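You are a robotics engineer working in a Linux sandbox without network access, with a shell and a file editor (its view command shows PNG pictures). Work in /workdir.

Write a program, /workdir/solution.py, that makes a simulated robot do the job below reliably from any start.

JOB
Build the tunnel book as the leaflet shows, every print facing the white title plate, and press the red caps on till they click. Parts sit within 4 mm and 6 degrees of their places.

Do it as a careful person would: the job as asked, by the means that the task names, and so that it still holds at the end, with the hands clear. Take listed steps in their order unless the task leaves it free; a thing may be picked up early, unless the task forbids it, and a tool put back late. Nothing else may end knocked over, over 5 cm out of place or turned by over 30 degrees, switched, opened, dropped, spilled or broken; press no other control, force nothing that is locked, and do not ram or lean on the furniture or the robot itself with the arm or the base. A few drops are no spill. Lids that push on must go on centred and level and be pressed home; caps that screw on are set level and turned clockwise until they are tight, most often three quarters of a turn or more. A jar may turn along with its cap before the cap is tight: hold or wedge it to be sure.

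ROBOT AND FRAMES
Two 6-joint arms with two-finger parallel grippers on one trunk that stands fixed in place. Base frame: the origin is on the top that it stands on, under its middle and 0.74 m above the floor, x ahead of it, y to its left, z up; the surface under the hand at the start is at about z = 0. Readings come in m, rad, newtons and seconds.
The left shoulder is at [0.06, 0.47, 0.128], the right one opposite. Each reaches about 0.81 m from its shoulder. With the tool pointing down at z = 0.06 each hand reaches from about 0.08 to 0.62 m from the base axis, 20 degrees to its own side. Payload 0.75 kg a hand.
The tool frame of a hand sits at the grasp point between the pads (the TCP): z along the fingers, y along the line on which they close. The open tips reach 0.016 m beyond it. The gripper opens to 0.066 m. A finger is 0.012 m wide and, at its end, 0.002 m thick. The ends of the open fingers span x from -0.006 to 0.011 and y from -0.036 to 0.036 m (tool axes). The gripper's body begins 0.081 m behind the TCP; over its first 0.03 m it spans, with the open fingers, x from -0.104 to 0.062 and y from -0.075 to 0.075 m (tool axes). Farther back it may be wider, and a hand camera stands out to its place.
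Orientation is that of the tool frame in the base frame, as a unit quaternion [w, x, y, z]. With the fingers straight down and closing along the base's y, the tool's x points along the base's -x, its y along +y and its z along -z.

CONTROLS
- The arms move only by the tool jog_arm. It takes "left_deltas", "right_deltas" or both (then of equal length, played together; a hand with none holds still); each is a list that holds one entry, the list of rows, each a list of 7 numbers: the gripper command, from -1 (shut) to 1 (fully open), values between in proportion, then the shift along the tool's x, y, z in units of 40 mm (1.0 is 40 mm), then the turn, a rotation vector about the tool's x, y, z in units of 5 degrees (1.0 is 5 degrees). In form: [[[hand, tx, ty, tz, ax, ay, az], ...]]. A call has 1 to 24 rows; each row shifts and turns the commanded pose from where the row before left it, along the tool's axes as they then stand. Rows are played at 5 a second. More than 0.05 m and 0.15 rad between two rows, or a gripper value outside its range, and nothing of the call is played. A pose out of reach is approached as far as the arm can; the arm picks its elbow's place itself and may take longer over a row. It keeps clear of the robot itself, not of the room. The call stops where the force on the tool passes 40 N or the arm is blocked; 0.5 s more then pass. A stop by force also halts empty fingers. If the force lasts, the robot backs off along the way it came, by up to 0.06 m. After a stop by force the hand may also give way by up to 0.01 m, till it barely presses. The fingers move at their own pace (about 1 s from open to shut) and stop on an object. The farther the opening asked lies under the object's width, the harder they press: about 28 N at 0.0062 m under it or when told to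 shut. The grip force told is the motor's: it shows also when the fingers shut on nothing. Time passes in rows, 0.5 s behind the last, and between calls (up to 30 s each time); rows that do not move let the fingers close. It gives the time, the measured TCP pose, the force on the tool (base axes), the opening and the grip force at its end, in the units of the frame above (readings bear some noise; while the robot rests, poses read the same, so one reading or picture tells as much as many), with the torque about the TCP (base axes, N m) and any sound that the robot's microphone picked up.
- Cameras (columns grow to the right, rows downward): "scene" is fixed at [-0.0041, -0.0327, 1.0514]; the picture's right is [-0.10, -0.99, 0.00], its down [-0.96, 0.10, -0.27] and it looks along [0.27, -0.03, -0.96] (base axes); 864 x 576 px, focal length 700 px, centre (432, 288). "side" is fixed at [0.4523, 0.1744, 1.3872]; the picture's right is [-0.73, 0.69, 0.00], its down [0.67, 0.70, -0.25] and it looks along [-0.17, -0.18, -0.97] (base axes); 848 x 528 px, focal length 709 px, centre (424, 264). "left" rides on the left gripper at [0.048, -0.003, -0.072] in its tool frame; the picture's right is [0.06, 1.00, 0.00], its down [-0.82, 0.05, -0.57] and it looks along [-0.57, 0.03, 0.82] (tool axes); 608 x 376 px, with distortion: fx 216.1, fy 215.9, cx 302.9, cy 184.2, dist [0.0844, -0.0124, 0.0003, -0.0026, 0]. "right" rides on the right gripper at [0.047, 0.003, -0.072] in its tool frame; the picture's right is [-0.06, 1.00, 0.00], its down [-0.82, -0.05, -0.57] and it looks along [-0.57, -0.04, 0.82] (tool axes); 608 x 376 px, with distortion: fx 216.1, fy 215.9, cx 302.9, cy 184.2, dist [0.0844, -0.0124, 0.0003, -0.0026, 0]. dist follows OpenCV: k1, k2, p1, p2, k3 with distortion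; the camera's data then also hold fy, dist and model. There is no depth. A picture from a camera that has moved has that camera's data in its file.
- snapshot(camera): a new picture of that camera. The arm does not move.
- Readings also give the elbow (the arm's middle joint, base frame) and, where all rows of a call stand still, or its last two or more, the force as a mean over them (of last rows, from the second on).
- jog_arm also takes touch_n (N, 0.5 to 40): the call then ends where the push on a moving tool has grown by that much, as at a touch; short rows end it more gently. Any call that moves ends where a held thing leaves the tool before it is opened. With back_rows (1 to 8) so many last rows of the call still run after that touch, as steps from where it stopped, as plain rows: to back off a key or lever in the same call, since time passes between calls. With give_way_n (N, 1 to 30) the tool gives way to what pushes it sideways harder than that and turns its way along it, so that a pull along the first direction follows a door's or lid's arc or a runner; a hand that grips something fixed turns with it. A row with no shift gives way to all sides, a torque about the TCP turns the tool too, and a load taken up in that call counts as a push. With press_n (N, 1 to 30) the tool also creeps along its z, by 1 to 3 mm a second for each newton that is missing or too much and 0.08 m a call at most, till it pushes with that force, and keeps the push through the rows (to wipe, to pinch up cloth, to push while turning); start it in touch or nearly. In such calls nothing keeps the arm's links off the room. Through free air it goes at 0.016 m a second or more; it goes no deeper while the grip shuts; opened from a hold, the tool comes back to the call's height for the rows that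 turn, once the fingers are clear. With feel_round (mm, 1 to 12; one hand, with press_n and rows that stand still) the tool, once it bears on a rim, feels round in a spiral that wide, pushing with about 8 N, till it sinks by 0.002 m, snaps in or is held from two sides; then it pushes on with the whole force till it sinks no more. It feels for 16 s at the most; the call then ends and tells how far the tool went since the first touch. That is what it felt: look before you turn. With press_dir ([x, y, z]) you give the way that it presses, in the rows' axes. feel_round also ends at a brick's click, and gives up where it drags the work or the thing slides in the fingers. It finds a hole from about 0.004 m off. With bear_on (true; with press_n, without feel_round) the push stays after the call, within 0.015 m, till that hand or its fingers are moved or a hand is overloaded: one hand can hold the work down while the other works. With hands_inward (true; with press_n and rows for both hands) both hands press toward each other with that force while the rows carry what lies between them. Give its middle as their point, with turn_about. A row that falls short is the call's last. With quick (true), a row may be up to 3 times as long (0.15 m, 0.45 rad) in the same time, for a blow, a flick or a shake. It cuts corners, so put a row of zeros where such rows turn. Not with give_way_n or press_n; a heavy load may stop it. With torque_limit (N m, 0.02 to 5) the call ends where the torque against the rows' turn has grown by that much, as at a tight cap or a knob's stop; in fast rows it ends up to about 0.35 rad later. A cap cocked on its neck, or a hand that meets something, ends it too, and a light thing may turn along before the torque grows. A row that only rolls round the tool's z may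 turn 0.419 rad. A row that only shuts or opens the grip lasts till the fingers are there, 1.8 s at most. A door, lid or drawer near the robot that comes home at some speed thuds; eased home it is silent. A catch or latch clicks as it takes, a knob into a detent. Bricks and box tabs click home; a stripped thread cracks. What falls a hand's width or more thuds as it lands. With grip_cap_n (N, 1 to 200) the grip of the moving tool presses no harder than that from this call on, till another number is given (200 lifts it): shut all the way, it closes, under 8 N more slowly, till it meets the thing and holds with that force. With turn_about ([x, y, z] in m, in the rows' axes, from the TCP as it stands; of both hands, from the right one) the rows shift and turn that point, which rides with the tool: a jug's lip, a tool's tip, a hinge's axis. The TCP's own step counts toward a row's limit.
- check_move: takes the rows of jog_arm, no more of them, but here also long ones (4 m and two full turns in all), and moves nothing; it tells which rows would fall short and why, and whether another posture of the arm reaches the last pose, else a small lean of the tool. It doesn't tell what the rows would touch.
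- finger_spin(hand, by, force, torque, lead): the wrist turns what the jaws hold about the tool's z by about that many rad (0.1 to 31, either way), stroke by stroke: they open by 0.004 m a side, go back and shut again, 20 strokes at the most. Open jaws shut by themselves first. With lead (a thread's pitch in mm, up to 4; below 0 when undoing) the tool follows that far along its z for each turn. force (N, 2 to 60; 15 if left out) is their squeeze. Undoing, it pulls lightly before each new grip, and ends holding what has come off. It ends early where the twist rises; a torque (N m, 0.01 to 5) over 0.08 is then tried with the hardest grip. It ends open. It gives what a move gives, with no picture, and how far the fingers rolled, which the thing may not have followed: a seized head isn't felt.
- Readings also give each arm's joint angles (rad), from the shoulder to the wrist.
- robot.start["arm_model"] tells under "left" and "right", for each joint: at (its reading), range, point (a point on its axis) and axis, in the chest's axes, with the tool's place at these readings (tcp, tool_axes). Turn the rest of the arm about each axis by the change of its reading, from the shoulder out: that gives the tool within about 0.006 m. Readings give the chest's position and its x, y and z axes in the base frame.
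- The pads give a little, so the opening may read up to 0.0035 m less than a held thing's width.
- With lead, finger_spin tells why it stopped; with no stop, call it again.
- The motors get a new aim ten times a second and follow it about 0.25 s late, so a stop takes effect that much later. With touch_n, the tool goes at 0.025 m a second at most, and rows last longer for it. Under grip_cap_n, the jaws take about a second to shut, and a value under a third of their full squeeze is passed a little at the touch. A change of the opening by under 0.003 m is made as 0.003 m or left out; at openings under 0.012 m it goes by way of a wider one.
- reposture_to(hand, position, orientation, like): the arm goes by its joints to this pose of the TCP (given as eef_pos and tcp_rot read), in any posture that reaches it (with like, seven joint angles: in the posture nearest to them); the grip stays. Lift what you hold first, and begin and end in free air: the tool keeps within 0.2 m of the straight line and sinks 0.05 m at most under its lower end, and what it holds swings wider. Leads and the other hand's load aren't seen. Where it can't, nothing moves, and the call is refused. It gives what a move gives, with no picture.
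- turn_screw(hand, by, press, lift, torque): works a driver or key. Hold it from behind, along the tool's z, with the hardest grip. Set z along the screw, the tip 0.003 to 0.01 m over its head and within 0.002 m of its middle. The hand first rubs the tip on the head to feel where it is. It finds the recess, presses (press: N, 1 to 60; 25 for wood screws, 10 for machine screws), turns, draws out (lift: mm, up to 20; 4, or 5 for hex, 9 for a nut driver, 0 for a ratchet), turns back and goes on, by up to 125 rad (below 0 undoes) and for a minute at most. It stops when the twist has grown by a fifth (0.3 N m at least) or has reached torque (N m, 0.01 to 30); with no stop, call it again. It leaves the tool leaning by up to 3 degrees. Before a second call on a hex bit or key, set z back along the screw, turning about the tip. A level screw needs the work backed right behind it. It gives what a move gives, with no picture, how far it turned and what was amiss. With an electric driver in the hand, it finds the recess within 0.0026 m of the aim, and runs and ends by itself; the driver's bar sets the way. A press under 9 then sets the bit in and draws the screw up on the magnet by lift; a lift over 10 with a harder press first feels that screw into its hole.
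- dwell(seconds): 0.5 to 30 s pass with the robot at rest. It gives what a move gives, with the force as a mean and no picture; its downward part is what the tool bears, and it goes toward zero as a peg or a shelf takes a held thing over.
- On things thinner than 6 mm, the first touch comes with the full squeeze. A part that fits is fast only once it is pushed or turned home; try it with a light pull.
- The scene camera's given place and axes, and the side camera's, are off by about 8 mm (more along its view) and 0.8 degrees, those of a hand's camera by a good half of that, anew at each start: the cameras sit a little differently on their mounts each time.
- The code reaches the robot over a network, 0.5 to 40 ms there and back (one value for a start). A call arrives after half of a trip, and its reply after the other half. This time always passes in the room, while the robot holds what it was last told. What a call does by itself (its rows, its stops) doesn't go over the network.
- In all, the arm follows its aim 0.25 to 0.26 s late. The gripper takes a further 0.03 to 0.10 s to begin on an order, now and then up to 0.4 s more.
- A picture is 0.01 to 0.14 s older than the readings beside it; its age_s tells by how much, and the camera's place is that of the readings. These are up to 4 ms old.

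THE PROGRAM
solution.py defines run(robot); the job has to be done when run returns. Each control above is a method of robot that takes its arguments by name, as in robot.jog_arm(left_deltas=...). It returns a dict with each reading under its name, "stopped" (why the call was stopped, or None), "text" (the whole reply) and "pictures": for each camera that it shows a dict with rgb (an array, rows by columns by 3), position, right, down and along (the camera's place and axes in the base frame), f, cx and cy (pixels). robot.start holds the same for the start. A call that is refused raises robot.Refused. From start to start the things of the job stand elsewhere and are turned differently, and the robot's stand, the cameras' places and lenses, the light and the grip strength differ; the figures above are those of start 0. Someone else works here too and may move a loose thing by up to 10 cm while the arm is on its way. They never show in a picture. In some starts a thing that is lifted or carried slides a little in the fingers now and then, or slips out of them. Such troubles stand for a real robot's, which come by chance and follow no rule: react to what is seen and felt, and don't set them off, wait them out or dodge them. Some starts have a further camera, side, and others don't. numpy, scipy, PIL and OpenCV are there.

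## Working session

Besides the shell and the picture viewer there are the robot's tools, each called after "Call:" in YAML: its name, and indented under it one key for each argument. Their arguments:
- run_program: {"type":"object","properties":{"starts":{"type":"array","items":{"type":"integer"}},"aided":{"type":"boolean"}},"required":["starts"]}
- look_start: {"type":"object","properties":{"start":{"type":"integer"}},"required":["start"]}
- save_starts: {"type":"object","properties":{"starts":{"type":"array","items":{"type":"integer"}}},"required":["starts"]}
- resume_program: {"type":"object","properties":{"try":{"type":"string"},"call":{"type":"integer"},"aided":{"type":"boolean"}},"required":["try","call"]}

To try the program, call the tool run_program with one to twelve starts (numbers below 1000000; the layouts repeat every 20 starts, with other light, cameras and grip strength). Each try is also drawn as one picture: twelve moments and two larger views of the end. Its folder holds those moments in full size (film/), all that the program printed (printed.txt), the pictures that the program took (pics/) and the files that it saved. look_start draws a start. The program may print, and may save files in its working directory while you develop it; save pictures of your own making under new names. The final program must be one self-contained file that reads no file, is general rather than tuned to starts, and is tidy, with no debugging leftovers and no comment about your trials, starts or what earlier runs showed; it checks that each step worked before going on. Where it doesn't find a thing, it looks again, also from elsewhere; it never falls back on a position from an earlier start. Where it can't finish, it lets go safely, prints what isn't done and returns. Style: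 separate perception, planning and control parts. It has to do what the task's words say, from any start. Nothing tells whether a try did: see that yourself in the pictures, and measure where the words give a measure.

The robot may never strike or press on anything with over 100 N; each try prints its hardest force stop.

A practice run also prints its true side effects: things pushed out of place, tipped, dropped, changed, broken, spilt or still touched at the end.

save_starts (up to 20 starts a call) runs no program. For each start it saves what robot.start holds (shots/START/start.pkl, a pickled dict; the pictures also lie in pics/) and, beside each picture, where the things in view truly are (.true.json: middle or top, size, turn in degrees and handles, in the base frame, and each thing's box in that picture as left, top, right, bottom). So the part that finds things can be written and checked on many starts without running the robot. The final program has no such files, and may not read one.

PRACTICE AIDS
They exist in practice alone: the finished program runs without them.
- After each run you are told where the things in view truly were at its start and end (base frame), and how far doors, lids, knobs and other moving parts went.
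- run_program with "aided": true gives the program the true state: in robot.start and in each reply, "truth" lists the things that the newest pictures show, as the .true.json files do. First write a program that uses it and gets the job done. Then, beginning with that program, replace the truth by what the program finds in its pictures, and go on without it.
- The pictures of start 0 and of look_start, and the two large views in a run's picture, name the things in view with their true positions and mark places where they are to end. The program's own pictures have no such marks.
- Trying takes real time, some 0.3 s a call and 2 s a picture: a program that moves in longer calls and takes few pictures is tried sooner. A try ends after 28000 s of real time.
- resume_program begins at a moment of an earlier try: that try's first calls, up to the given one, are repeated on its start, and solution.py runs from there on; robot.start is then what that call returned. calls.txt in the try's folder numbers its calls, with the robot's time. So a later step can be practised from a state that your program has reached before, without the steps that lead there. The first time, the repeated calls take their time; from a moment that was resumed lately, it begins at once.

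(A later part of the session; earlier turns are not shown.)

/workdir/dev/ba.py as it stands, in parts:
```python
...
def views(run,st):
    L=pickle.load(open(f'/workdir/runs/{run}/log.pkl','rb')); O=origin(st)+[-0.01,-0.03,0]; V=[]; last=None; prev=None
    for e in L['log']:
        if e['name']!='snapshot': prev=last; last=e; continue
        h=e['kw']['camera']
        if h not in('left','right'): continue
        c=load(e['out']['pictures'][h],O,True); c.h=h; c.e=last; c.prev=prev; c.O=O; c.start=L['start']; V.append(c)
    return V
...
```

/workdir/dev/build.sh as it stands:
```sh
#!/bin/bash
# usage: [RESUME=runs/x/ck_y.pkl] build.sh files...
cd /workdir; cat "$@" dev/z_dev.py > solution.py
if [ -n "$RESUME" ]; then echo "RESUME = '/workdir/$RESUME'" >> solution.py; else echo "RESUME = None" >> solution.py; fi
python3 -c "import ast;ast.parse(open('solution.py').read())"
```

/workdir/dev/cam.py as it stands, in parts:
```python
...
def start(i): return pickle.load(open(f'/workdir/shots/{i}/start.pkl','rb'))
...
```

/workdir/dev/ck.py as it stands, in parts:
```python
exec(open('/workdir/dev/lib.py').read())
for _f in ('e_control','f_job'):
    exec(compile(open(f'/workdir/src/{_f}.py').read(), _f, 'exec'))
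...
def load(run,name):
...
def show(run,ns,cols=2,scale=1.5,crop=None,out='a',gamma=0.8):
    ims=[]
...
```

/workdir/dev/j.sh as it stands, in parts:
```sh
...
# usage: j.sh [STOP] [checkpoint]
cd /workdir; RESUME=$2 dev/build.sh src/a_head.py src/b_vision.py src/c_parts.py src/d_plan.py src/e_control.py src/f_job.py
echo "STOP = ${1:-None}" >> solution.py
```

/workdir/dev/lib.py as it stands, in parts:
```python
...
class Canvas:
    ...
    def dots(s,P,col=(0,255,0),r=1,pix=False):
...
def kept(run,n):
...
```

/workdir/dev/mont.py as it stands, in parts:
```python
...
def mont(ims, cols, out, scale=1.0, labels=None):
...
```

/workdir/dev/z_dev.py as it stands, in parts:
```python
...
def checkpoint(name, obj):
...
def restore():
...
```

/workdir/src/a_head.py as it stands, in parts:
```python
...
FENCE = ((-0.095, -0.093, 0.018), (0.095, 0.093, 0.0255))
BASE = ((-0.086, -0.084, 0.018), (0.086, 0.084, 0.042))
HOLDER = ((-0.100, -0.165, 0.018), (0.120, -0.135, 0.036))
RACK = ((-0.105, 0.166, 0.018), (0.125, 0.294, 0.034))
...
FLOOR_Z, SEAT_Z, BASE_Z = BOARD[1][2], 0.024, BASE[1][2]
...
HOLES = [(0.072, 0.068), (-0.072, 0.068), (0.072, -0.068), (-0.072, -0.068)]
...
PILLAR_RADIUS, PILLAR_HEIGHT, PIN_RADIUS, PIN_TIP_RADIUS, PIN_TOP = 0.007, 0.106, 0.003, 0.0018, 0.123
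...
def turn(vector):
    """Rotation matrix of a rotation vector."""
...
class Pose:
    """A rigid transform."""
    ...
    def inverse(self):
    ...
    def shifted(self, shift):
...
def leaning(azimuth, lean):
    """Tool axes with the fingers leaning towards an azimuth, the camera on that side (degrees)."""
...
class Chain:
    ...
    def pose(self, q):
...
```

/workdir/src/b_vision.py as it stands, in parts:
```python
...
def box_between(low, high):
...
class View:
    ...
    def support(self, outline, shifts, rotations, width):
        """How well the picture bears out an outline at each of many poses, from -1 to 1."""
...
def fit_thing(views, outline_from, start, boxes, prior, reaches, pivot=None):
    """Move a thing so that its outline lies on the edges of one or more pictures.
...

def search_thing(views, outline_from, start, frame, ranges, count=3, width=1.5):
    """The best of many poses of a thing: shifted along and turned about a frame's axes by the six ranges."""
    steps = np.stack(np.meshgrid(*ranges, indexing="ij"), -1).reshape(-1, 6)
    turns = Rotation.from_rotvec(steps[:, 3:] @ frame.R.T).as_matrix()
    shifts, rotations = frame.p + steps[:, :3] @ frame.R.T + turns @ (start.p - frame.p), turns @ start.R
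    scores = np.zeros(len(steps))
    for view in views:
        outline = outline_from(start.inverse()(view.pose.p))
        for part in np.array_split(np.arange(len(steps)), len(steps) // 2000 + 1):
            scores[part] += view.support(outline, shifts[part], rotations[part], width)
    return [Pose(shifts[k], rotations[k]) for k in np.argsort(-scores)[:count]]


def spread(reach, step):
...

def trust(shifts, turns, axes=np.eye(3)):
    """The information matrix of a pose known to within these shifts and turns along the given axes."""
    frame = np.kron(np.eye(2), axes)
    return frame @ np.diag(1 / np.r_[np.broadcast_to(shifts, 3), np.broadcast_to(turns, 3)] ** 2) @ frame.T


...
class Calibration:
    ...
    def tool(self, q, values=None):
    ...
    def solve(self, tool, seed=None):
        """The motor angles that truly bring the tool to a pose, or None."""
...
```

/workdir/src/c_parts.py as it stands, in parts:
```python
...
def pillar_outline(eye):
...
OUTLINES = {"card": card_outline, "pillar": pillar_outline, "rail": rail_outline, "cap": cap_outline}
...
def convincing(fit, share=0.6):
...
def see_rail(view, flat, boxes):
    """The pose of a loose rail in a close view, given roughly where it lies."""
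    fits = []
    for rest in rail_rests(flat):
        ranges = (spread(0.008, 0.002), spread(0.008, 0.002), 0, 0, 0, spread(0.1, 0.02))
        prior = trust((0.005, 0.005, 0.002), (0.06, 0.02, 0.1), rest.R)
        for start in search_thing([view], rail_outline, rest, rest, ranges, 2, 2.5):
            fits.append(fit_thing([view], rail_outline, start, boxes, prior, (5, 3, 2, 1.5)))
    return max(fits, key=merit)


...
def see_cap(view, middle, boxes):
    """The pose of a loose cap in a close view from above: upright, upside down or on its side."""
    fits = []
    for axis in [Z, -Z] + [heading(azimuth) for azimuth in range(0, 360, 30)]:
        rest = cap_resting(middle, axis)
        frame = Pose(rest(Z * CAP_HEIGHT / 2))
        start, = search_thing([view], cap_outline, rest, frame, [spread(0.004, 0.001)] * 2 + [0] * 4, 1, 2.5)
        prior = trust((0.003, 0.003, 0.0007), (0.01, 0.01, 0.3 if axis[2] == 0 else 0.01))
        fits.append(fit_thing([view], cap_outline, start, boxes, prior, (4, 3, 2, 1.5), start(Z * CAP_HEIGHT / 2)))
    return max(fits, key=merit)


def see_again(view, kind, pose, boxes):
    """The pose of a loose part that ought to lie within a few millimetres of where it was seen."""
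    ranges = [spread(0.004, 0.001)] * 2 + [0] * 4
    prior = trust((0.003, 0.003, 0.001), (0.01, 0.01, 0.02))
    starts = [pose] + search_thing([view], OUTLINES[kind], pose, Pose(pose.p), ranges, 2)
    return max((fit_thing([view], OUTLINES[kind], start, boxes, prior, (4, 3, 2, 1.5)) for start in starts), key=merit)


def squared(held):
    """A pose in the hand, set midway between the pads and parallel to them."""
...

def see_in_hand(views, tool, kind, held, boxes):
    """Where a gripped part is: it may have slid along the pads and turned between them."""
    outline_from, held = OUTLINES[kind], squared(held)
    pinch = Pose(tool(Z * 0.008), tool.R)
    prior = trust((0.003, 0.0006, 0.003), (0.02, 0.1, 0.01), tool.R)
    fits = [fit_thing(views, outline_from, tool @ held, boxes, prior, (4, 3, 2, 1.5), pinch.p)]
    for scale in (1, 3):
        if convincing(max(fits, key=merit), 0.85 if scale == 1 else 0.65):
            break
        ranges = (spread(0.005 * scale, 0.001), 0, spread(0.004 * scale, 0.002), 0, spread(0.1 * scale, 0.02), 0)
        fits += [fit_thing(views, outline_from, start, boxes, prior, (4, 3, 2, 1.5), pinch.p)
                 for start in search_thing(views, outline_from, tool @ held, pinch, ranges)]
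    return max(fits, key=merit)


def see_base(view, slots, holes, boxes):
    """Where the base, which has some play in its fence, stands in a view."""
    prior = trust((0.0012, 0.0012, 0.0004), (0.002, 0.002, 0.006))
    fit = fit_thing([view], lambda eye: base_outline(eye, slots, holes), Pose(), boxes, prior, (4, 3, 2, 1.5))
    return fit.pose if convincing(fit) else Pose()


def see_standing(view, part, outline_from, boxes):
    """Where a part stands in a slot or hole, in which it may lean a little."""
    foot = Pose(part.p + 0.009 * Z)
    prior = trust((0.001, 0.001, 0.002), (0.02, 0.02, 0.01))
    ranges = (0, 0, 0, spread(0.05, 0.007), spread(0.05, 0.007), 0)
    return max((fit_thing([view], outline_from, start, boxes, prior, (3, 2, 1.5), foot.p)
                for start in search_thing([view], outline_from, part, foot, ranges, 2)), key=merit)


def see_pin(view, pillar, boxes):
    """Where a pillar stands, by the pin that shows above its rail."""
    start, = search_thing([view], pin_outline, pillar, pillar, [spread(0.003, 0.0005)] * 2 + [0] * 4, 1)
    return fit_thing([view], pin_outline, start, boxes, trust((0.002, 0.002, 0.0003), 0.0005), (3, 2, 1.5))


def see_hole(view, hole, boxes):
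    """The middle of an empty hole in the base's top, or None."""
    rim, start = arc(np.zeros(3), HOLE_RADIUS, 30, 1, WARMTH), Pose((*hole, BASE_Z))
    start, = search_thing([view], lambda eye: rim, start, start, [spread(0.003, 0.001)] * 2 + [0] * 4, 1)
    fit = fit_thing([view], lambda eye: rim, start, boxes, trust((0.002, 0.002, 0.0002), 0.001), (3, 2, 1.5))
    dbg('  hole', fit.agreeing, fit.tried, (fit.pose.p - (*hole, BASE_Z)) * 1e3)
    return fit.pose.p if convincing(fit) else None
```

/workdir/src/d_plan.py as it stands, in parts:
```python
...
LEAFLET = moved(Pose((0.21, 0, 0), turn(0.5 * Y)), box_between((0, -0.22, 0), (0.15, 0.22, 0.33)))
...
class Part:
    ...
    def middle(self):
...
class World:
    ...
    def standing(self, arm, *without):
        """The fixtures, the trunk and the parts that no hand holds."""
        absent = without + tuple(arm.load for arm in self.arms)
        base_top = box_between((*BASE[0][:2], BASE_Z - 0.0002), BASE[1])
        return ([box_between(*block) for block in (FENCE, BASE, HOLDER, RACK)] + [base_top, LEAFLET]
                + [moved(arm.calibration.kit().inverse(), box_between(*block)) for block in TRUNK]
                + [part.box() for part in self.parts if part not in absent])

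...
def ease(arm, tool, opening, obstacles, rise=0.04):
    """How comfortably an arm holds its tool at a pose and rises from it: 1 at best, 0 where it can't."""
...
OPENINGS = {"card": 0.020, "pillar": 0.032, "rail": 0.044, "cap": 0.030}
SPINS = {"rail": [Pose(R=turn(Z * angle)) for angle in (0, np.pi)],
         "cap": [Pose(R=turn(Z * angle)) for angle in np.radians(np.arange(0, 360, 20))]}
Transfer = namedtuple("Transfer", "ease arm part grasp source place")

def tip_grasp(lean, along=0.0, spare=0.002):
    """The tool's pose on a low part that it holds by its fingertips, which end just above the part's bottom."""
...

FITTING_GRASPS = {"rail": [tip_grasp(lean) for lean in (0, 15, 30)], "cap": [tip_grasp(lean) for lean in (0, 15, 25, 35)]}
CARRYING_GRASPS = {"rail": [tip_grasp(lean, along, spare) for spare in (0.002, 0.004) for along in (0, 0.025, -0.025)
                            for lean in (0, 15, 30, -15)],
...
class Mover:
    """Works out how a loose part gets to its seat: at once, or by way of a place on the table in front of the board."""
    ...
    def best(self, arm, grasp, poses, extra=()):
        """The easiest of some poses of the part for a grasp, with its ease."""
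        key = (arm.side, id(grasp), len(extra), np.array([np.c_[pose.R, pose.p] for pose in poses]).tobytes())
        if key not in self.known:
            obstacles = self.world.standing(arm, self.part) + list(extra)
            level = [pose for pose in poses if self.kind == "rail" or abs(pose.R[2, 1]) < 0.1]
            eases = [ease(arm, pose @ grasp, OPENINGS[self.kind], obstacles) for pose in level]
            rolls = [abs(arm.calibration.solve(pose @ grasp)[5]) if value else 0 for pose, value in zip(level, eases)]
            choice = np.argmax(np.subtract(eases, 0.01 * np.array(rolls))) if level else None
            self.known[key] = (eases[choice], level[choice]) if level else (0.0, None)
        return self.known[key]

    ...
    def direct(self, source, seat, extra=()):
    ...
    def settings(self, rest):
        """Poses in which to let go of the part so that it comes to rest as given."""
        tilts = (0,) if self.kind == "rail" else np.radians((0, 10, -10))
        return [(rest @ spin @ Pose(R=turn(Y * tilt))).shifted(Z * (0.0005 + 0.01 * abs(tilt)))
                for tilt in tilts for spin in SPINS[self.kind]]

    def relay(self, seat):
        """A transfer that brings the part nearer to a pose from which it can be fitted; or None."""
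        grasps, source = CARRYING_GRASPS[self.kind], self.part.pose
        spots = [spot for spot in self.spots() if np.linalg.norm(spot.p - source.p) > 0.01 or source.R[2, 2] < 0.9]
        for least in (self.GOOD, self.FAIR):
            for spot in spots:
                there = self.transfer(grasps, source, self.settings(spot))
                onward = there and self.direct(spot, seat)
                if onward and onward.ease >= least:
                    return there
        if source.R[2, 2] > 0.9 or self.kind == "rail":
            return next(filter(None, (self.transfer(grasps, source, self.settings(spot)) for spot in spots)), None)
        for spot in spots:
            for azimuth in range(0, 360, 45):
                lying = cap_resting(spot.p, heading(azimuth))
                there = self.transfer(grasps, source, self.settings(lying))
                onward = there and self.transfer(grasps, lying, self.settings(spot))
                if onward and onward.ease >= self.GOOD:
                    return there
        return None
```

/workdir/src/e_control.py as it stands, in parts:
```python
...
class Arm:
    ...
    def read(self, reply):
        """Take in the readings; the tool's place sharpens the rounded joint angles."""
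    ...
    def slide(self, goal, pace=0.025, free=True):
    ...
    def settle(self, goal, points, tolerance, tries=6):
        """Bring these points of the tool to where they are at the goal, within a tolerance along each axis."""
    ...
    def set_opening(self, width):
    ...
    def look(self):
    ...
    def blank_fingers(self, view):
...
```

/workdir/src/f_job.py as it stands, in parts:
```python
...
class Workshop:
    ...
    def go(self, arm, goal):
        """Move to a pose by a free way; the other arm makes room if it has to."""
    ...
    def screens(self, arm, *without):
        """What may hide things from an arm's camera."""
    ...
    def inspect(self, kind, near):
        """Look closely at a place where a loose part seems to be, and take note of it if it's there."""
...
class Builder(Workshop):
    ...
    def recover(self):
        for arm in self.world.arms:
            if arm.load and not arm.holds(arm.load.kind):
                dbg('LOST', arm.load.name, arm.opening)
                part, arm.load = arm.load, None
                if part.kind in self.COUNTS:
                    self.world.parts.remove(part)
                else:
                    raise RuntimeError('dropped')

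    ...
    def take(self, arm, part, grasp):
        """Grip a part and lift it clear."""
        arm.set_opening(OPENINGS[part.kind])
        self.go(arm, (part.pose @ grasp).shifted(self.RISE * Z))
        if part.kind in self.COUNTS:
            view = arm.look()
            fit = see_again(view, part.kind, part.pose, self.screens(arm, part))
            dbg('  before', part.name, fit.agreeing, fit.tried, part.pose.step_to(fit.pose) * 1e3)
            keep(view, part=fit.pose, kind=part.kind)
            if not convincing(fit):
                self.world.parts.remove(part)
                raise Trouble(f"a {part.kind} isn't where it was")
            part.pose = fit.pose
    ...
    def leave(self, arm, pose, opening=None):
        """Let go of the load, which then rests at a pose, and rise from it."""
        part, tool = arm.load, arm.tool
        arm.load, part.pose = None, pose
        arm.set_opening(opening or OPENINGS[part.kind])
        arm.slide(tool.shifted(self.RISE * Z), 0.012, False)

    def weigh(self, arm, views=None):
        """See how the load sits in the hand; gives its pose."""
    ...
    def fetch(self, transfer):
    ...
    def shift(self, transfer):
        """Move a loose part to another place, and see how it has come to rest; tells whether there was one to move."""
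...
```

View /workdir/v/a.png

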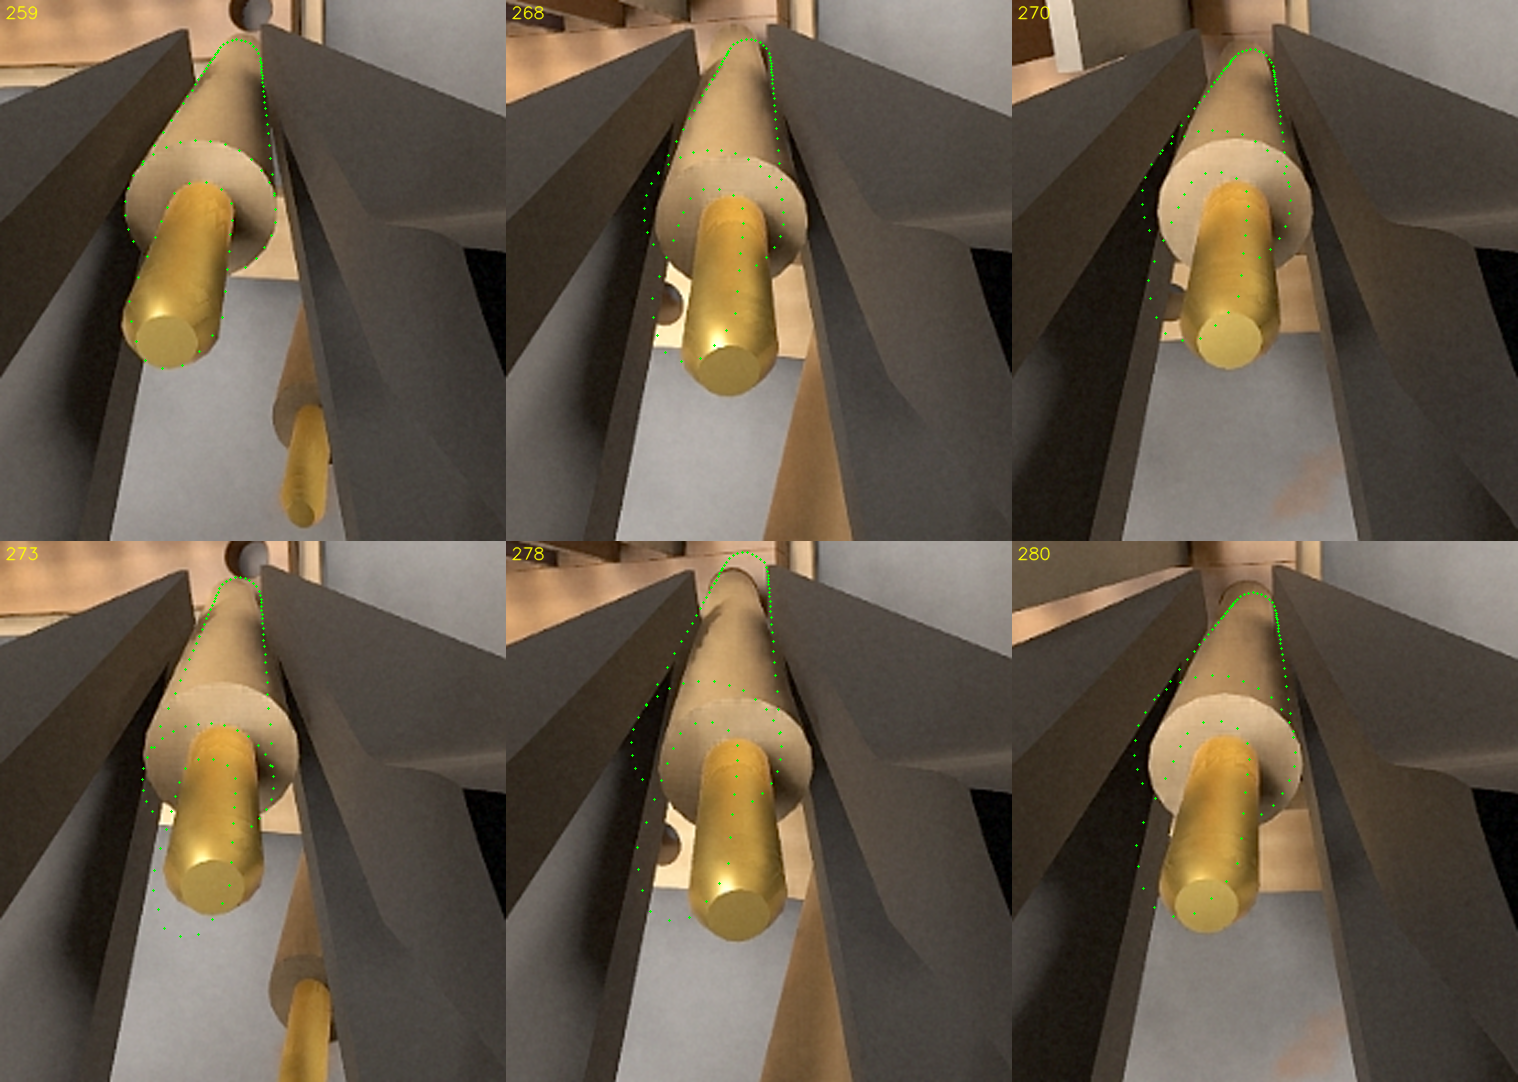

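```bash
cd /workdir && python3 - <<'E'
import re
s=open('src/b_vision.py').read()
old=s[s.index('def search_thing'):s.index('def trust(')]
new='''def search_thing(views, outline_from, start, frame, steps, count=3, width=1.5):
    """The best of many poses of a thing, each a step of shifts along and turns about a frame's axes."""
    turns = Rotation.from_rotvec(steps[:, 3:] @ frame.R.T).as_matrix()
    shifts, rotations = frame.p + steps[:, :3] @ frame.R.T + turns @ (start.p - frame.p), turns @ start.R
    scores = np.zeros(len(steps))
    for view in views:
        outline = outline_from(start.inverse()(view.pose.p))
        for part in np.array_split(np.arange(len(steps)), len(steps) // 2000 + 1):
            scores[part] += view.support(outline, shifts[part], rotations[part], width)
    return [Pose(shifts[k], rotations[k]) for k in np.argsort(-scores)[:count]]


def sweep(reaches, paces):
    """A grid of steps that go so far either way in each of the six coordinates."""
    axes = [np.arange(-count, count + 1) * pace for pace, count in zip(paces, np.round(np.divide(reaches, paces)))]
    return np.stack(np.meshgrid(*axes, indexing="ij"), -1).reshape(-1, 6)


def level_sweep(reach, pace):
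    return sweep((reach, reach, 0, 0, 0, 0), [pace] * 6)


def scatter(spreads, count):
    """Random steps with these spreads in the six coordinates."""
    return np.random.default_rng(0).normal(size=(count, 6)) * spreads


'''
s=s.replace(old,new); open('src/b_vision.py','w').write(s)
s=open('src/c_parts.py').read()
s=s.replace('''        ranges = (spread(0.008, 0.002), spread(0.008, 0.002), 0, 0, 0, spread(0.1, 0.02))
''','''        steps = sweep((0.008, 0.008, 0, 0, 0, 0.1), [0.002] * 3 + [0.02] * 3)
''').replace('rest, rest, ranges, 2, 2.5)','rest, rest, steps, 2, 2.5)')
s=s.replace('[spread(0.004, 0.001)] * 2 + [0] * 4, 1, 2.5)','level_sweep(0.004, 0.001), 1, 2.5)')
s=s.replace('''    ranges = [spread(0.004, 0.001)] * 2 + [0] * 4
''','').replace('Pose(pose.p), ranges, 2)','Pose(pose.p), level_sweep(0.004, 0.001), 2)')
s=s.replace('''    ranges = (0, 0, 0, spread(0.05, 0.007), spread(0.05, 0.007), 0)
''','''    steps = sweep((0, 0, 0, 0.05, 0.05, 0), [0.007] * 6)
''').replace('part, foot, ranges, 2)','part, foot, steps, 2)')
s=s.replace('[spread(0.003, 0.0005)] * 2 + [0] * 4, 1)','level_sweep(0.003, 0.0005), 1)').replace('[spread(0.003, 0.001)] * 2 + [0] * 4, 1)','level_sweep(0.003, 0.001), 1)')
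old=s[s.index('def see_in_hand'):s.index('def see_base')]
new='''def see_in_hand(views, tool, kind, held, boxes):
    """Where a gripped part is: it may have slid along the pads and turned between them, and a round one may rock."""
    outline_from, pinch = OUTLINES[kind], Pose(tool(Z * 0.008), tool.R)
    rock = 0.05 if kind == "pillar" else 0.02
    prior = trust((0.003, 0.0006, 0.003), (rock, 0.1, 0.01), tool.R)

    def fitted(start):
        return fit_thing(views, outline_from, start, boxes, prior, (5, 3, 2, 1.5), pinch.p)

    fits = [fitted(tool @ held), fitted(tool @ squared(held))]
    for scale, share in ((1, 0.85), (3, 0.7)):
        if convincing(max(fits, key=merit), share):
            break
        steps = scatter((0.002 * scale, 0.0004, 0.002 * scale, rock, 0.04 * scale, 0), 4000 * scale)
        fits += map(fitted, search_thing(views, outline_from, tool @ squared(held), pinch, steps, 4, 2))
    return max(fits, key=merit)


'''
s=s.replace(old,new); open('src/c_parts.py','w').write(s)
E
grep -n "spread(" src/*.py; cat > dev/t_pil.py <<'E'
exec(open('/workdir/dev/ck.py').read())
B=load('020','held'); arm=B.right
L=pickle.load(open('/workdir/runs/021_start1/log.pkl','rb'))
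held0=arm.held; ims=[]
for n in [259,268,270,273,278,280,283,289,291,294,299]:
    v=kept('021',n); o=L['log'][n-L['base']-1]['out']; arm.read(o); arm.blank_fingers(v)
    t0=time.time(); fit=see_in_hand([v],v.more['tool'],'pillar',held0,B.world.standing(arm))
    T=[t for t in o['truth'] if t['name']=='pillar' and t['centre'][2]>0.085][0]
    h=v.more['tool'].inverse()@fit.pose
    print(n,fit.agreeing,fit.tried,'%.1fs'%(time.time()-t0),(fit.pose(Z*PIN_TOP/2)+(0.335,0.02,0))*1e3,np.array(T['centre'])*1e3,'%.1f'%np.degrees(np.arccos(fit.pose.R[2,2])),T['tilt'],'rock %.1f'%np.degrees(h.R[1,2]), 'y@',(h(np.outer([0.06,0.07,0.08,0.09],Z))[:,1]*1e3))
    c=Canvas(v,1.6,(190,130,420,376),0.8); P=fit.pose; c.dots(P(pillar_outline(P.inverse()(v.pose.p)).points),r=1); ims.append(c.im)
mont(ims[:8],4,'/workdir/v/a.png',1.0)
E
python3 dev/t_pil.py
```

```text
Traceback (most recent call last):
  File "/workdir/dev/t_pil.py", line 6, in <module>
    v=kept('021',n); o=L['log'][n-L['base']-1]['out']; arm.read(o); arm.blank_fingers(v)
                                                       ~~~~~~~~^^^
  File "e_control", line 34, in read
KeyError: 'right_joint angles'
```

```bash
cd /workdir && sed -i "s/arm.read(o);/arm.read(L['log'][n-L['base']-2]['out']);/" dev/t_pil.py && python3 dev/t_pil.py
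```

```text
259 41 51 0.3s [421.16 -76.17 117.87] [420. -76. 118.] 16.1 16 rock -0.5 y@ [0.31 0.22 0.13 0.04]
268 34 60 0.8s [424.4  -61.77 100.46] [423. -60. 100.] 19.1 21 rock 2.5 y@ [0.21 0.64 1.08 1.52]
270 38 60 0.8s [409.76 -48.31 104.64] [409. -46. 104.] 1.5 2 rock 2.2 y@ [0.33 0.72 1.1  1.49]
273 41 61 0.8s [421.02 -74.69 114.05] [420. -75. 114.] 18.0 18 rock 2.4 y@ [-0.07  0.34  0.76  1.17]
278 44 58 0.2s [424.33 -62.2   97.17] [424. -62.  97.] 20.5 21 rock 3.6 y@ [-0.31  0.31  0.93  1.55]
280 29 42 0.8s [408.8  -50.9   89.07] [408. -49.  88.] 2.1 2 rock 1.5 y@ [-0.07  0.19  0.44  0.7 ]
283 40 47 0.2s [421.42 -77.87 113.3 ] [420. -79. 112.] 17.1 17 rock -1.1 y@ [0.95 0.75 0.55 0.35]
289 27 50 0.8s [425.17 -62.76  97.49] [424. -65.  96.] 21.8 23 rock 3.6 y@ [0.1  0.73 1.35 1.98]
291 27 32 0.2s [407.94 -57.07  87.95] [408. -52.  89.] 1.1 4 rock -0.1 y@ [0.04 0.03 0.01 0.  ]
294 44 46 0.8s [422.51 -83.45 109.43] [423. -83. 108.] 8.8 8 rock -4.4 y@ [ 0.67 -0.09 -0.85 -1.61]
299 40 45 0.8s [427.05 -72.03  99.07] [428. -71.  98.] 9.9 9 rock -3.8 y@ [ 0.31 -0.36 -1.03 -1.7 ]
```

View /workdir/v/a.png

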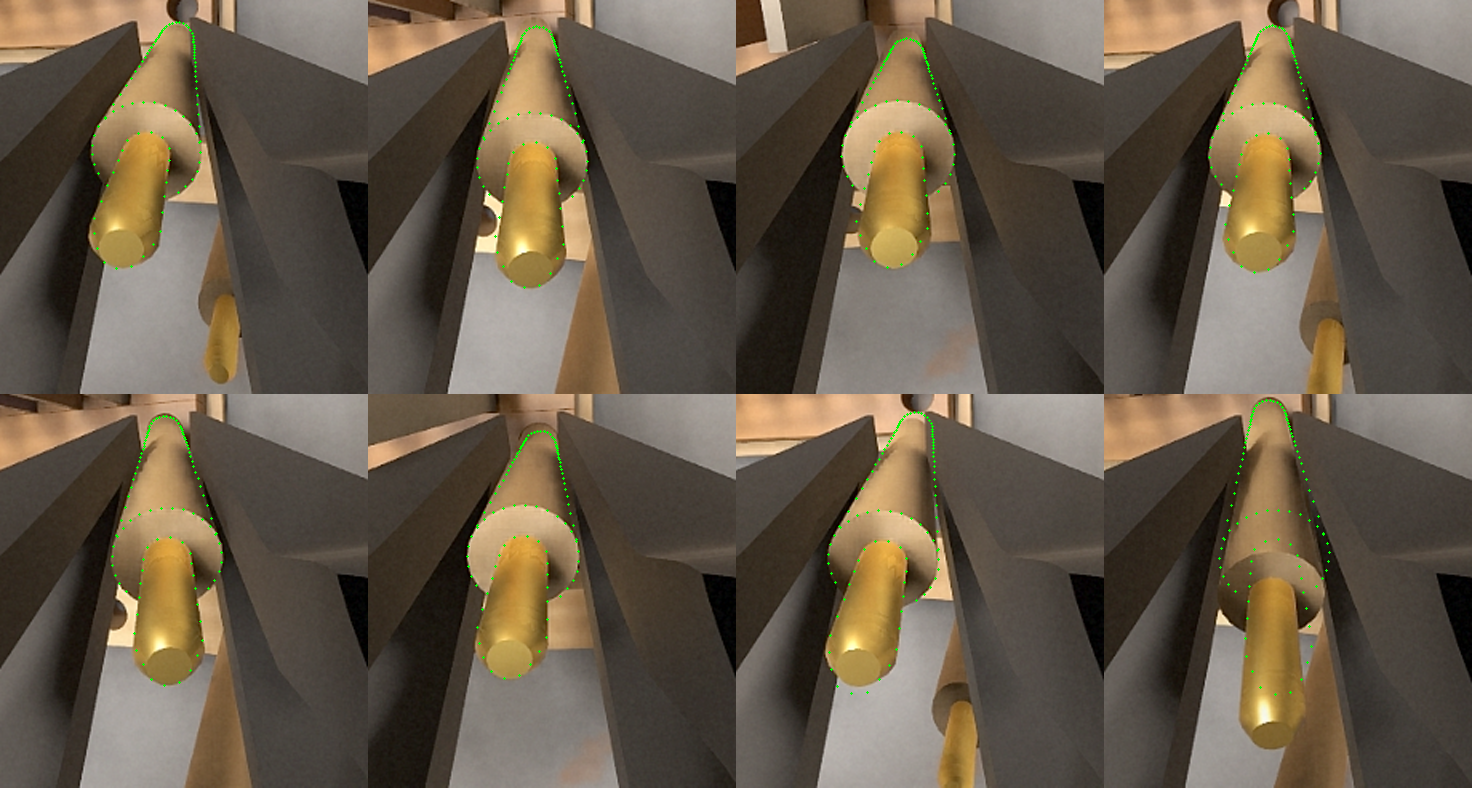

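```bash
cd /workdir && cat > dev/t_low.py <<'E'
exec(open('/workdir/dev/ck.py').read())
B=load('017','13'); W=B.world
pil=[p for p in W.parts if p.kind=='pillar']
base={a:a.calibration.values.copy() for a in W.arms}
print([(p.kind,p.pose.p.round(3).tolist()) for p in W.parts if p.kind in('rail','cap')])
for dx,dy in ((0,0),(0,-0.05),(0,-0.1),(-0.05,0),(-0.05,-0.05)):
  for a in W.arms: a.calibration.values=base[a]+np.r_[dx,dy,np.zeros(18)]
  for h,lean in ((0.045,35),(0.05,25),(0.045,42)):
    R=Pose((0,0,h),leaning(-90,-lean)); Lg=Pose((0,0,h),leaning(90,-lean))
    e=[ease(B.right,p.pose@R,0.032,W.standing(B.right,p)) for p in pil]
    e2=[ease(B.left,Pose((*HOLES[k],SEAT_Z))@Lg,0.022,W.standing(B.left)) for k in (0,1)]
    e2+=[ease(B.right,Pose((*HOLES[2],SEAT_Z))@R,0.022,W.standing(B.right,*pil)),ease(B.right,Pose((*HOLES[3],SEAT_Z))@R,0.022,W.standing(B.right,*pil[:3]))]
    qs=[B.right.calibration.solve(Pose((*HOLES[k],SEAT_Z))@R) for k in (2,3)]
    print(dx,dy,h,lean,np.array(e),np.array(e2),qs[0],qs[1])
E
python3 dev/t_low.py
```

```text
[('rail', [0.084, -0.355, 0.018]), ('cap', [0.145, -0.201, 0.019]), ('cap', [-0.019, -0.212, 0.018]), ('cap', [-0.168, -0.252, 0.0]), ('rail', [-0.185, 0.011, -0.0]), ('cap', [-0.186, -0.15, 0.001])]
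0 0 0.045 35 [0.72 0.72 0.72 0.72] [0.21 0.34 0.23 0.08] [ 0.74  0.48  1.56  0.65  0.73 -1.22] [ 1.01  0.22  1.98  0.67  0.46 -1.08]
0 0 0.05 25 [0.48 0.48 0.48 0.48] [0.31 0.48 0.34 0.11] [ 0.79  0.51  1.42  0.38  0.88 -0.97] [ 1.05  0.25  1.85  0.33  0.65 -0.73]
0 0 0.045 42 [1. 1. 1. 1.] [0.18 0.28 0.19 0.08] [ 0.71  0.46  1.64  0.88  0.67 -1.45] [ 0.98  0.21  2.06  1.04  0.4  -1.46]
0 -0.05 0.045 35 [0.72 0.72 0.72 0.72] [0.21 0.34 0.23 0.08] [ 0.65  0.38  1.72  0.71  0.73 -1.37] [ 0.93  0.1   2.14  0.77  0.47 -1.25]
0 -0.05 0.05 25 [0.48 0.48 0.48 0.48] [0.31 0.48 0.34 0.11] [ 0.71  0.4   1.6   0.42  0.85 -1.09] [ 0.98  0.13  2.02  0.38  0.62 -0.85]
0 -0.05 0.045 42 [1. 1. 1. 1.] [0.18 0.28 0.19 0.08] [ 0.62  0.38  1.79  0.94  0.7  -1.59] [ 0.89  0.1   2.22  1.13  0.43 -1.63]
0 -0.1 0.045 35 [0.72 0.72 0.72 0.72] [0.21 0.34 0.23 0.08] [ 0.55  0.3   1.85  0.75  0.75 -1.5 ] [ 0.82 -0.    2.29  0.84  0.5  -1.41]
0 -0.1 0.05 25 [0.48 0.48 0.48 0.48] [0.31 0.48 0.34 0.11] [ 0.61  0.31  1.74  0.46  0.83 -1.21] [ 0.89  0.01  2.17  0.44  0.62 -0.99]
0 -0.1 0.045 42 [1. 1. 1. 1.] [0.18 0.28 0.19 0.08] [ 0.51  0.31  1.9   0.97  0.74 -1.72] [ 0.77 -0.    2.35  1.17  0.5  -1.76]
-0.05 0 0.045 35 [0.72 0.72 0.72 0.72] [0.21 0.34 0.23 0.08] [ 0.82  0.37  1.74  0.67  0.63 -1.2 ] [ 1.14  0.15  2.08  0.62  0.38 -0.94]
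-0.05 0 0.05 25 [0.48 0.48 0.48 0.48] [0.31 0.48 0.34 0.11] [ 0.87  0.4   1.6   0.37  0.79 -0.91] [ 1.17  0.19  1.94  0.27  0.59 -0.59]
-0.05 0 0.045 42 [1. 1. 1. 1.] [0.18 0.28 0.19 0.08] [ 0.79  0.36  1.81  0.94  0.58 -1.47] [ 1.11  0.14  2.16  1.08  0.29 -1.4 ]
-0.05 -0.05 0.045 35 [0.72 0.72 0.72 0.72] [0.21 0.34 0.23 0.08] [ 0.73  0.28  1.89  0.74  0.64 -1.35] [ 1.06  0.03  2.25  0.73  0.38 -1.11]
-0.05 -0.05 0.05 25 [0.48 0.48 0.48 0.48] [0.31 0.48 0.34 0.11] [ 0.79  0.3   1.77  0.42  0.76 -1.04] [ 1.11  0.06  2.12  0.33  0.56 -0.7 ]
-0.05 -0.05 0.045 42 [1. 1. 1. 1.] [0.18 0.28 0.19 0.08] [ 0.69  0.27  1.96  1.    0.61 -1.62] [ 1.03  0.02  2.32  1.19  0.33 -1.59]
```

```bash
cd /workdir && cat > dev/t_low.py <<'E'
exec(open('/workdir/dev/ck.py').read())
B=load('017','13'); W=B.world
pil=[p for p in W.parts if p.kind=='pillar']
base={a:a.calibration.values.copy() for a in W.arms}
def G(h,lean,c): A=leaning(0,-lean); return Pose(Z*h-A[:,2]*c,A)
def S(p,az): return Pose(p,turn(Z*np.radians(az)))
for h,lean,c in ((0.042,35,0.0),(0.042,35,0.006),(0.042,40,0.006),(0.042,45,0.006)):
  g=G(h,lean,c); print('h',h,'lean',lean,'cross',c,'top in tool',g.inverse()(Z*PIN_TOP)*1e3)
  rows=[]
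  for dx,dy in ((0,0),(0,-0.1),(-0.05,0),(-0.05,-0.05)):
    for a in W.arms: a.calibration.values=base[a]+np.r_[dx,dy,np.zeros(18)]
    r=[[ease(B.left,S((*HOLES[k],SEAT_Z),90+d)@g,0.022,W.standing(B.left)) for d in (-45,-30,-15,0,15,30,45)] for k in (0,1)]
    r+=[[ease(B.right,S((*HOLES[k],SEAT_Z),-90-d)@g,0.022,W.standing(B.right,*pil[:n])) for d in (-45,-30,-15,0,15,30,45)] for k,n in ((2,4),(3,3))]
    r+=[[ease(B.right,S(p.pose.p,-90-d)@g,0.030,W.standing(B.right,p)) for d in (-45,-30,-15,0,15,30,45)] for p in pil[1:3]]
    rows.append(r)
  print(np.min(rows,0))
E
python3 dev/t_low.py
```

```text
h 0.042 lean 35 cross 0.0 top in tool [-46.46   0.   -66.35]
[[0.   1.   0.46 0.21 0.1  0.   0.  ]
 [0.   0.   0.2  0.34 0.62 1.   1.  ]
 [1.   1.   0.49 0.23 0.1  0.   0.  ]
 [0.   0.   0.   0.08 0.25 0.94 1.  ]
 [0.   0.   0.   0.72 0.   0.   0.  ]
 [0.   0.   0.   0.72 0.   0.   0.  ]]
h 0.042 lean 35 cross 0.006 top in tool [-46.46   0.   -60.35]
[[0.   1.   1.   0.63 0.46 0.08 0.  ]
 [0.   0.25 0.6  0.72 1.   1.   1.  ]
 [1.   1.   1.   0.65 0.49 0.09 0.  ]
 [0.   0.   0.27 0.44 0.86 1.   1.  ]
 [0.   0.   0.16 0.94 0.16 0.   0.  ]
 [0.   0.   0.16 0.94 0.16 0.   0.  ]]
h 0.042 lean 40 cross 0.006 top in tool [-52.07   0.   -56.05]
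[[0.   1.   1.   0.58 0.54 0.3  0.  ]
 [0.   0.4  0.66 0.67 1.   1.   1.  ]
 [1.   1.   1.   0.6  0.57 0.33 0.  ]
 [0.   0.11 0.33 0.41 0.   0.   1.  ]
 [0.   0.02 0.31 1.   0.31 0.   0.  ]
 [0.   0.02 0.31 1.   0.31 0.   0.  ]]
h 0.042 lean 45 cross 0.006 top in tool [-57.28   0.   -51.28]
[[0.34 1.   0.95 0.56 0.64 0.39 0.  ]
 [0.21 0.52 0.67 0.62 0.   0.   1.  ]
 [1.   1.   0.98 0.57 0.67 0.   0.  ]
 [0.   0.2  0.43 0.39 0.   0.   1.  ]
 [0.   0.   0.75 1.   0.75 0.   0.  ]
 [0.   0.   0.75 1.   0.75 0.   0.  ]]
```

```bash
cd /workdir && python3 - <<'E'
s=open('src/d_plan.py').read()
s=s.replace('''        base_top = box_between((*BASE[0][:2], BASE_Z - 0.0002), BASE[1])
        return ([box_between(*block) for block in (FENCE, BASE, HOLDER, RACK)] + [base_top, LEAFLET]
''','''        tops = [box_between((*low[:2], high[2] - 0.0002), high) for low, high in (BASE, HOLDER, RACK)]
        return ([box_between(*block) for block in (FENCE, BASE, HOLDER, RACK)] + tops + [LEAFLET]
''')
s=s.replace('''SPINS = {"rail": [Pose(R=turn(Z * angle)) for angle in (0, np.pi)],
         "cap": [Pose(R=turn(Z * angle)) for angle in np.radians(np.arange(0, 360, 20))]}
''','''RISES = {"card": 0.04, "pillar": 0.10, "rail": 0.04, "cap": 0.04}
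SPINS = {kind: [Pose(R=turn(Z * angle)) for angle in np.radians(np.arange(0, 360, pace))]
         for kind, pace in (("pillar", 15), ("rail", 180), ("cap", 20))}
''')
s=s.replace('''FITTING_GRASPS = {"rail": [tip_grasp(lean) for lean in (0, 15, 30)], "cap": [tip_grasp(lean) for lean in (0, 15, 25, 35)]}
CARRYING_GRASPS = {"rail"''','''def stem_grasp(lean, depth):
    """The tool's pose low on a pillar, whose axis passes so far beyond the TCP; the camera sees the foot from the side."""
    axes = leaning(0, -lean)
    return Pose(0.038 * Z - depth * axes[:, 2], axes)


FITTING_GRASPS = {"pillar": [stem_grasp(35, 0.006)], "rail": [tip_grasp(lean) for lean in (0, 15, 30)],
                  "cap": [tip_grasp(lean) for lean in (0, 15, 25, 35)]}
CARRYING_GRASPS = {"pillar": FITTING_GRASPS["pillar"],
                   "rail"''')
s=s.replace('''            choice = np.argmax(np.subtract(eases, 0.01 * np.array(rolls))) if level else None
''','''            slants = [abs(np.sin(2 * np.arccos(np.clip(pose.R[2, 2], -1, 1)))) for pose in level]
            choice = np.argmax(eases - 0.01 * np.array(rolls) - 0.3 * np.array(slants)) if level else None
''')
s=s.replace('''        tilts = (0,) if self.kind == "rail" else np.radians((0, 10, -10))''','''        tilts = np.radians((0, 10, -10) if self.kind == "cap" else (0,))''')
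s=s.replace('''        if source.R[2, 2] > 0.9 or self.kind == "rail":''','''        if source.R[2, 2] > 0.9 or self.kind != "cap":''')
open('src/d_plan.py','w').write(s)

s=open('src/f_job.py').read()
s=s.replace('''        arm.set_opening(OPENINGS[part.kind])
        self.go(arm, (part.pose @ grasp).shifted(self.RISE * Z))
        if part.kind in self.COUNTS:''','''        arm.set_opening(OPENINGS[part.kind])
        self.go(arm, (part.pose @ grasp).shifted(RISES[part.kind] * Z))
        if part.kind != "card":''')
s=s.replace('''        arm.slide(tool.shifted(self.RISE * Z), 0.012, False)

    def weigh''','''        arm.slide(tool.shifted(RISES[part.kind] * Z), 0.012, False)

    def weigh''')
s=s.replace('''        self.world.parts.remove(part)
        self.inspect(part.kind, Pose(part.middle(), place.R))
''','''        if part.kind in self.COUNTS:
            self.world.parts.remove(part)
            self.inspect(part.kind, Pose(part.middle(), place.R))
''')
open('src/f_job.py','w').write(s)
E
cat > dev/t_low.py <<'E'
exec(open('/workdir/dev/ck.py').read())
B=load('017','13'); W=B.world
pil=[p for p in W.parts if p.kind=='pillar']
t0=time.time()
for k,i in enumerate((1,2,3,0)):
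    m=Mover(W,pil[i]); seat=Pose((*HOLES[k],SEAT_Z)); t=m.direct(pil[i].pose,seat)
    az=lambda P: np.degrees(np.arctan2(P.R[1,0],P.R[0,0]))
    if not t:
        t=m.relay(seat); print('relay',t.arm.side,t.ease,az(t.source),t.place.p,az(t.place)); t=m.direct(t.place,seat)
    print(k,t.arm.side,t.ease,az(t.source),az(t.place),time.time()-t0); pil[i].pose=seat; pil[i].built=True
E
python3 dev/t_low.py
```

```text
relay right 0.9303185605633161 -90.00000000000001 [-0.23 -0.15  0.  ] -75.00000000000003
0 left 1.0 59.99999999999997 75.0 0.630462646484375
1 right 0.7824292421295685 -120.00000000000001 180.0 0.8893947601318359
2 right 1.0 -135.0 -75.00000000000003 1.1626217365264893
3 left 1.0 150.0 -165.00000000000003 1.3298909664154053
```

```bash
cd /workdir && cat > dev/x7.py <<'E'

def run(robot):
    self = restore(); W = self.world
    pil = [p for p in W.parts if p.kind == 'pillar']
    seat = Pose((*HOLES[0], SEAT_Z))
    self.shift(Mover(W, pil[1]).relay(seat))
    t = Mover(W, pil[1]).direct(pil[1].pose, seat); self.carrying = t; arm = t.arm
    self.fetch(t)
    self.go(arm, t.place.shifted(0.04 * Z) @ arm.held.inverse())
    self.weigh(arm)
    checkpoint('held', self)
    for z in (0.028, 0.022):
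        arm.slide(t.place.shifted(z * Z) @ arm.held.inverse(), 0.008)
        arm.settle(t.place.shifted(z * Z) @ arm.held.inverse(), [arm.held.p], 0.001)
        view = arm.look(); self.weigh(arm, [view]); see_hole(view, HOLES[0], self.screens(arm))
E
RESUME=runs/017_start1/ck_13.pkl dev/build.sh src/[a-f]_*.py dev/x7.py
```

```text
(no output)
```

Call:
resume_program:
  try: "runs/017_start1"
  call: 248
  aided: true

```text
start 1: the program ran to its end; ended at 420 s after 48 calls; force stops 0; side effects: tunnel pillar1 is still touched; picture: runs/022_start1/film.png
truly, at the start (base frame, m): black scene card middle [0.325, 0.25, 0.071], turned -90.0 degrees; green scene card middle [0.445, 0.25, 0.071], turned -90.0 degrees; teal scene card middle [0.245, 0.25, 0.071], turned -90.0 degrees; blue scene card middle [0.365, 0.25, 0.071], turned -90.0 degrees; purple scene card middle [0.285, 0.25, 0.071], turned -90.0 degrees; orange scene card middle [0.405, 0.25, 0.071], turned -90.0 degrees; pillar middle [0.255, -0.13, 0.08], turned 90.0 degrees; pillar middle [0.315, -0.13, 0.08], turned 90.0 degrees; pillar middle [0.375, -0.13, 0.08], turned 90.0 degrees; pillar middle [0.435, -0.13, 0.08], turned 90.0 degrees; top rail middle [0.345, -0.253, 0.023], turned -105.0 degrees; top rail middle [0.418, -0.335, 0.023], turned 98.0 degrees; red end cap middle [0.166, -0.232, 0.009], turned 78.0 degrees; red end cap middle [0.315, -0.192, 0.027], turned 90.0 degrees; red end cap middle [0.479, -0.182, 0.027], turned -34.0 degrees; red end cap middle [0.479, -0.038, 0.027], turned -51.0 degrees
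truly, at the end (base frame, m): black scene card middle [0.28, 0.019, 0.077], turned -90.0 degrees; green scene card middle [0.305, 0.019, 0.077], turned -90.0 degrees; teal scene card middle [0.327, 0.02, 0.077], turned -90.0 degrees; blue scene card middle [0.348, 0.019, 0.077], turned -90.0 degrees; purple scene card middle [0.371, 0.019, 0.077], turned -90.0 degrees; orange scene card middle [0.393, 0.019, 0.077], turned -90.0 degrees; pillar middle [0.255, -0.13, 0.08], turned 90.0 degrees; pillar middle [0.407, 0.087, 0.11], turned 120.0 degrees; pillar middle [0.375, -0.13, 0.08], turned 90.0 degrees; pillar middle [0.435, -0.13, 0.08], turned 90.0 degrees; top rail middle [0.15, 0.032, 0.005], turned 0.0 degrees; top rail middle [0.418, -0.335, 0.023], turned 98.0 degrees; red end cap middle [0.166, -0.232, 0.009], turned 78.0 degrees; red end cap middle [0.315, -0.192, 0.027], turned 90.0 degrees; red end cap middle [0.479, -0.182, 0.027], turned -34.0 degrees; red end cap middle [0.148, -0.13, 0.009], turned -131.0 degrees
```

```bash
cd /workdir && cut -c1-170 runs/022_start1/dbg.txt; python3 -c "
exec(open('/workdir/dev/ck.py').read())
ns=sorted(pickle.load(open('runs/022_start1/views.pkl','rb'))); print(ns)
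show('022',ns,3,2.5,(200,40,410,250))
"
```

```text
[248 0s] shift right pillar [ -20. -150.   18.] [-225.  -148.4    0.5] [0. 0. 1.] 0.93
[250 347s]   go right [ -20.  -153.4  160.9] 26
[253 354s]   before pillar 71 72 [ 0.5  0.4  0.2  2.3 -2.3 -0.2]
[254 355s]     settled 0 [-0.2 -0.3 -0.3]
[257 358s]     settled 2 [-0.2  0.7 -0.9]
[258 359s]   gripped 12.60
[260 361s]   go right [-224.1 -151.7   83.4] 21
[262 366s]   in hand 19 27 [  0.1   0.8  -3.6  62.   -1.5 -11.7] at [-223.4 -147.7   36. ]
[263 368s]     settled 0 [-0.5  1.3  0. ]
[269 384s]   go left [-223.3 -145.4  143.4] 26
[272 395s]   before pillar 55 71 [-2.4 -2.8  1.2 -0.7 -1.3  0.1]
[277 400s]     settled 4 [ 0.4 -0.4 -1.1]
[281 403s]     settled 2 [ 0.5 -0.4  1.8]
[282 404s]   gripped 12.60
[284 407s]   go left [ 72.9  71.3 108.5] 24
[287 413s]   in hand 15 25 [ 0.5  0.5 -1.7 -1.4 -2.1  1.5] at [72.7 68.2 65.1]
[287 413s] CHECKPOINT held 287
[289 416s]     settled 1 [ 0.1  0.3 -0.5]
[290 416s]   in hand 11 22 [ -0.2  -1.    0.5 -36.4   7.9   1.2] at [71.9 67.3 52. ]
[290 416s]   hole 16 17 [1.3 0.4 0. ]
[295 420s]     settled 4 [0.4 0.1 0.7]
[296 420s]   in hand 16 23 [ -0.3  -1.4   2.4 -37.4   6.7   2.2] at [72.1 66.7 49.1]
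[296 420s]   hole 17 17 [1.4 0.4 0. ]
[253, 262, 272, 287, 290, 296]
```

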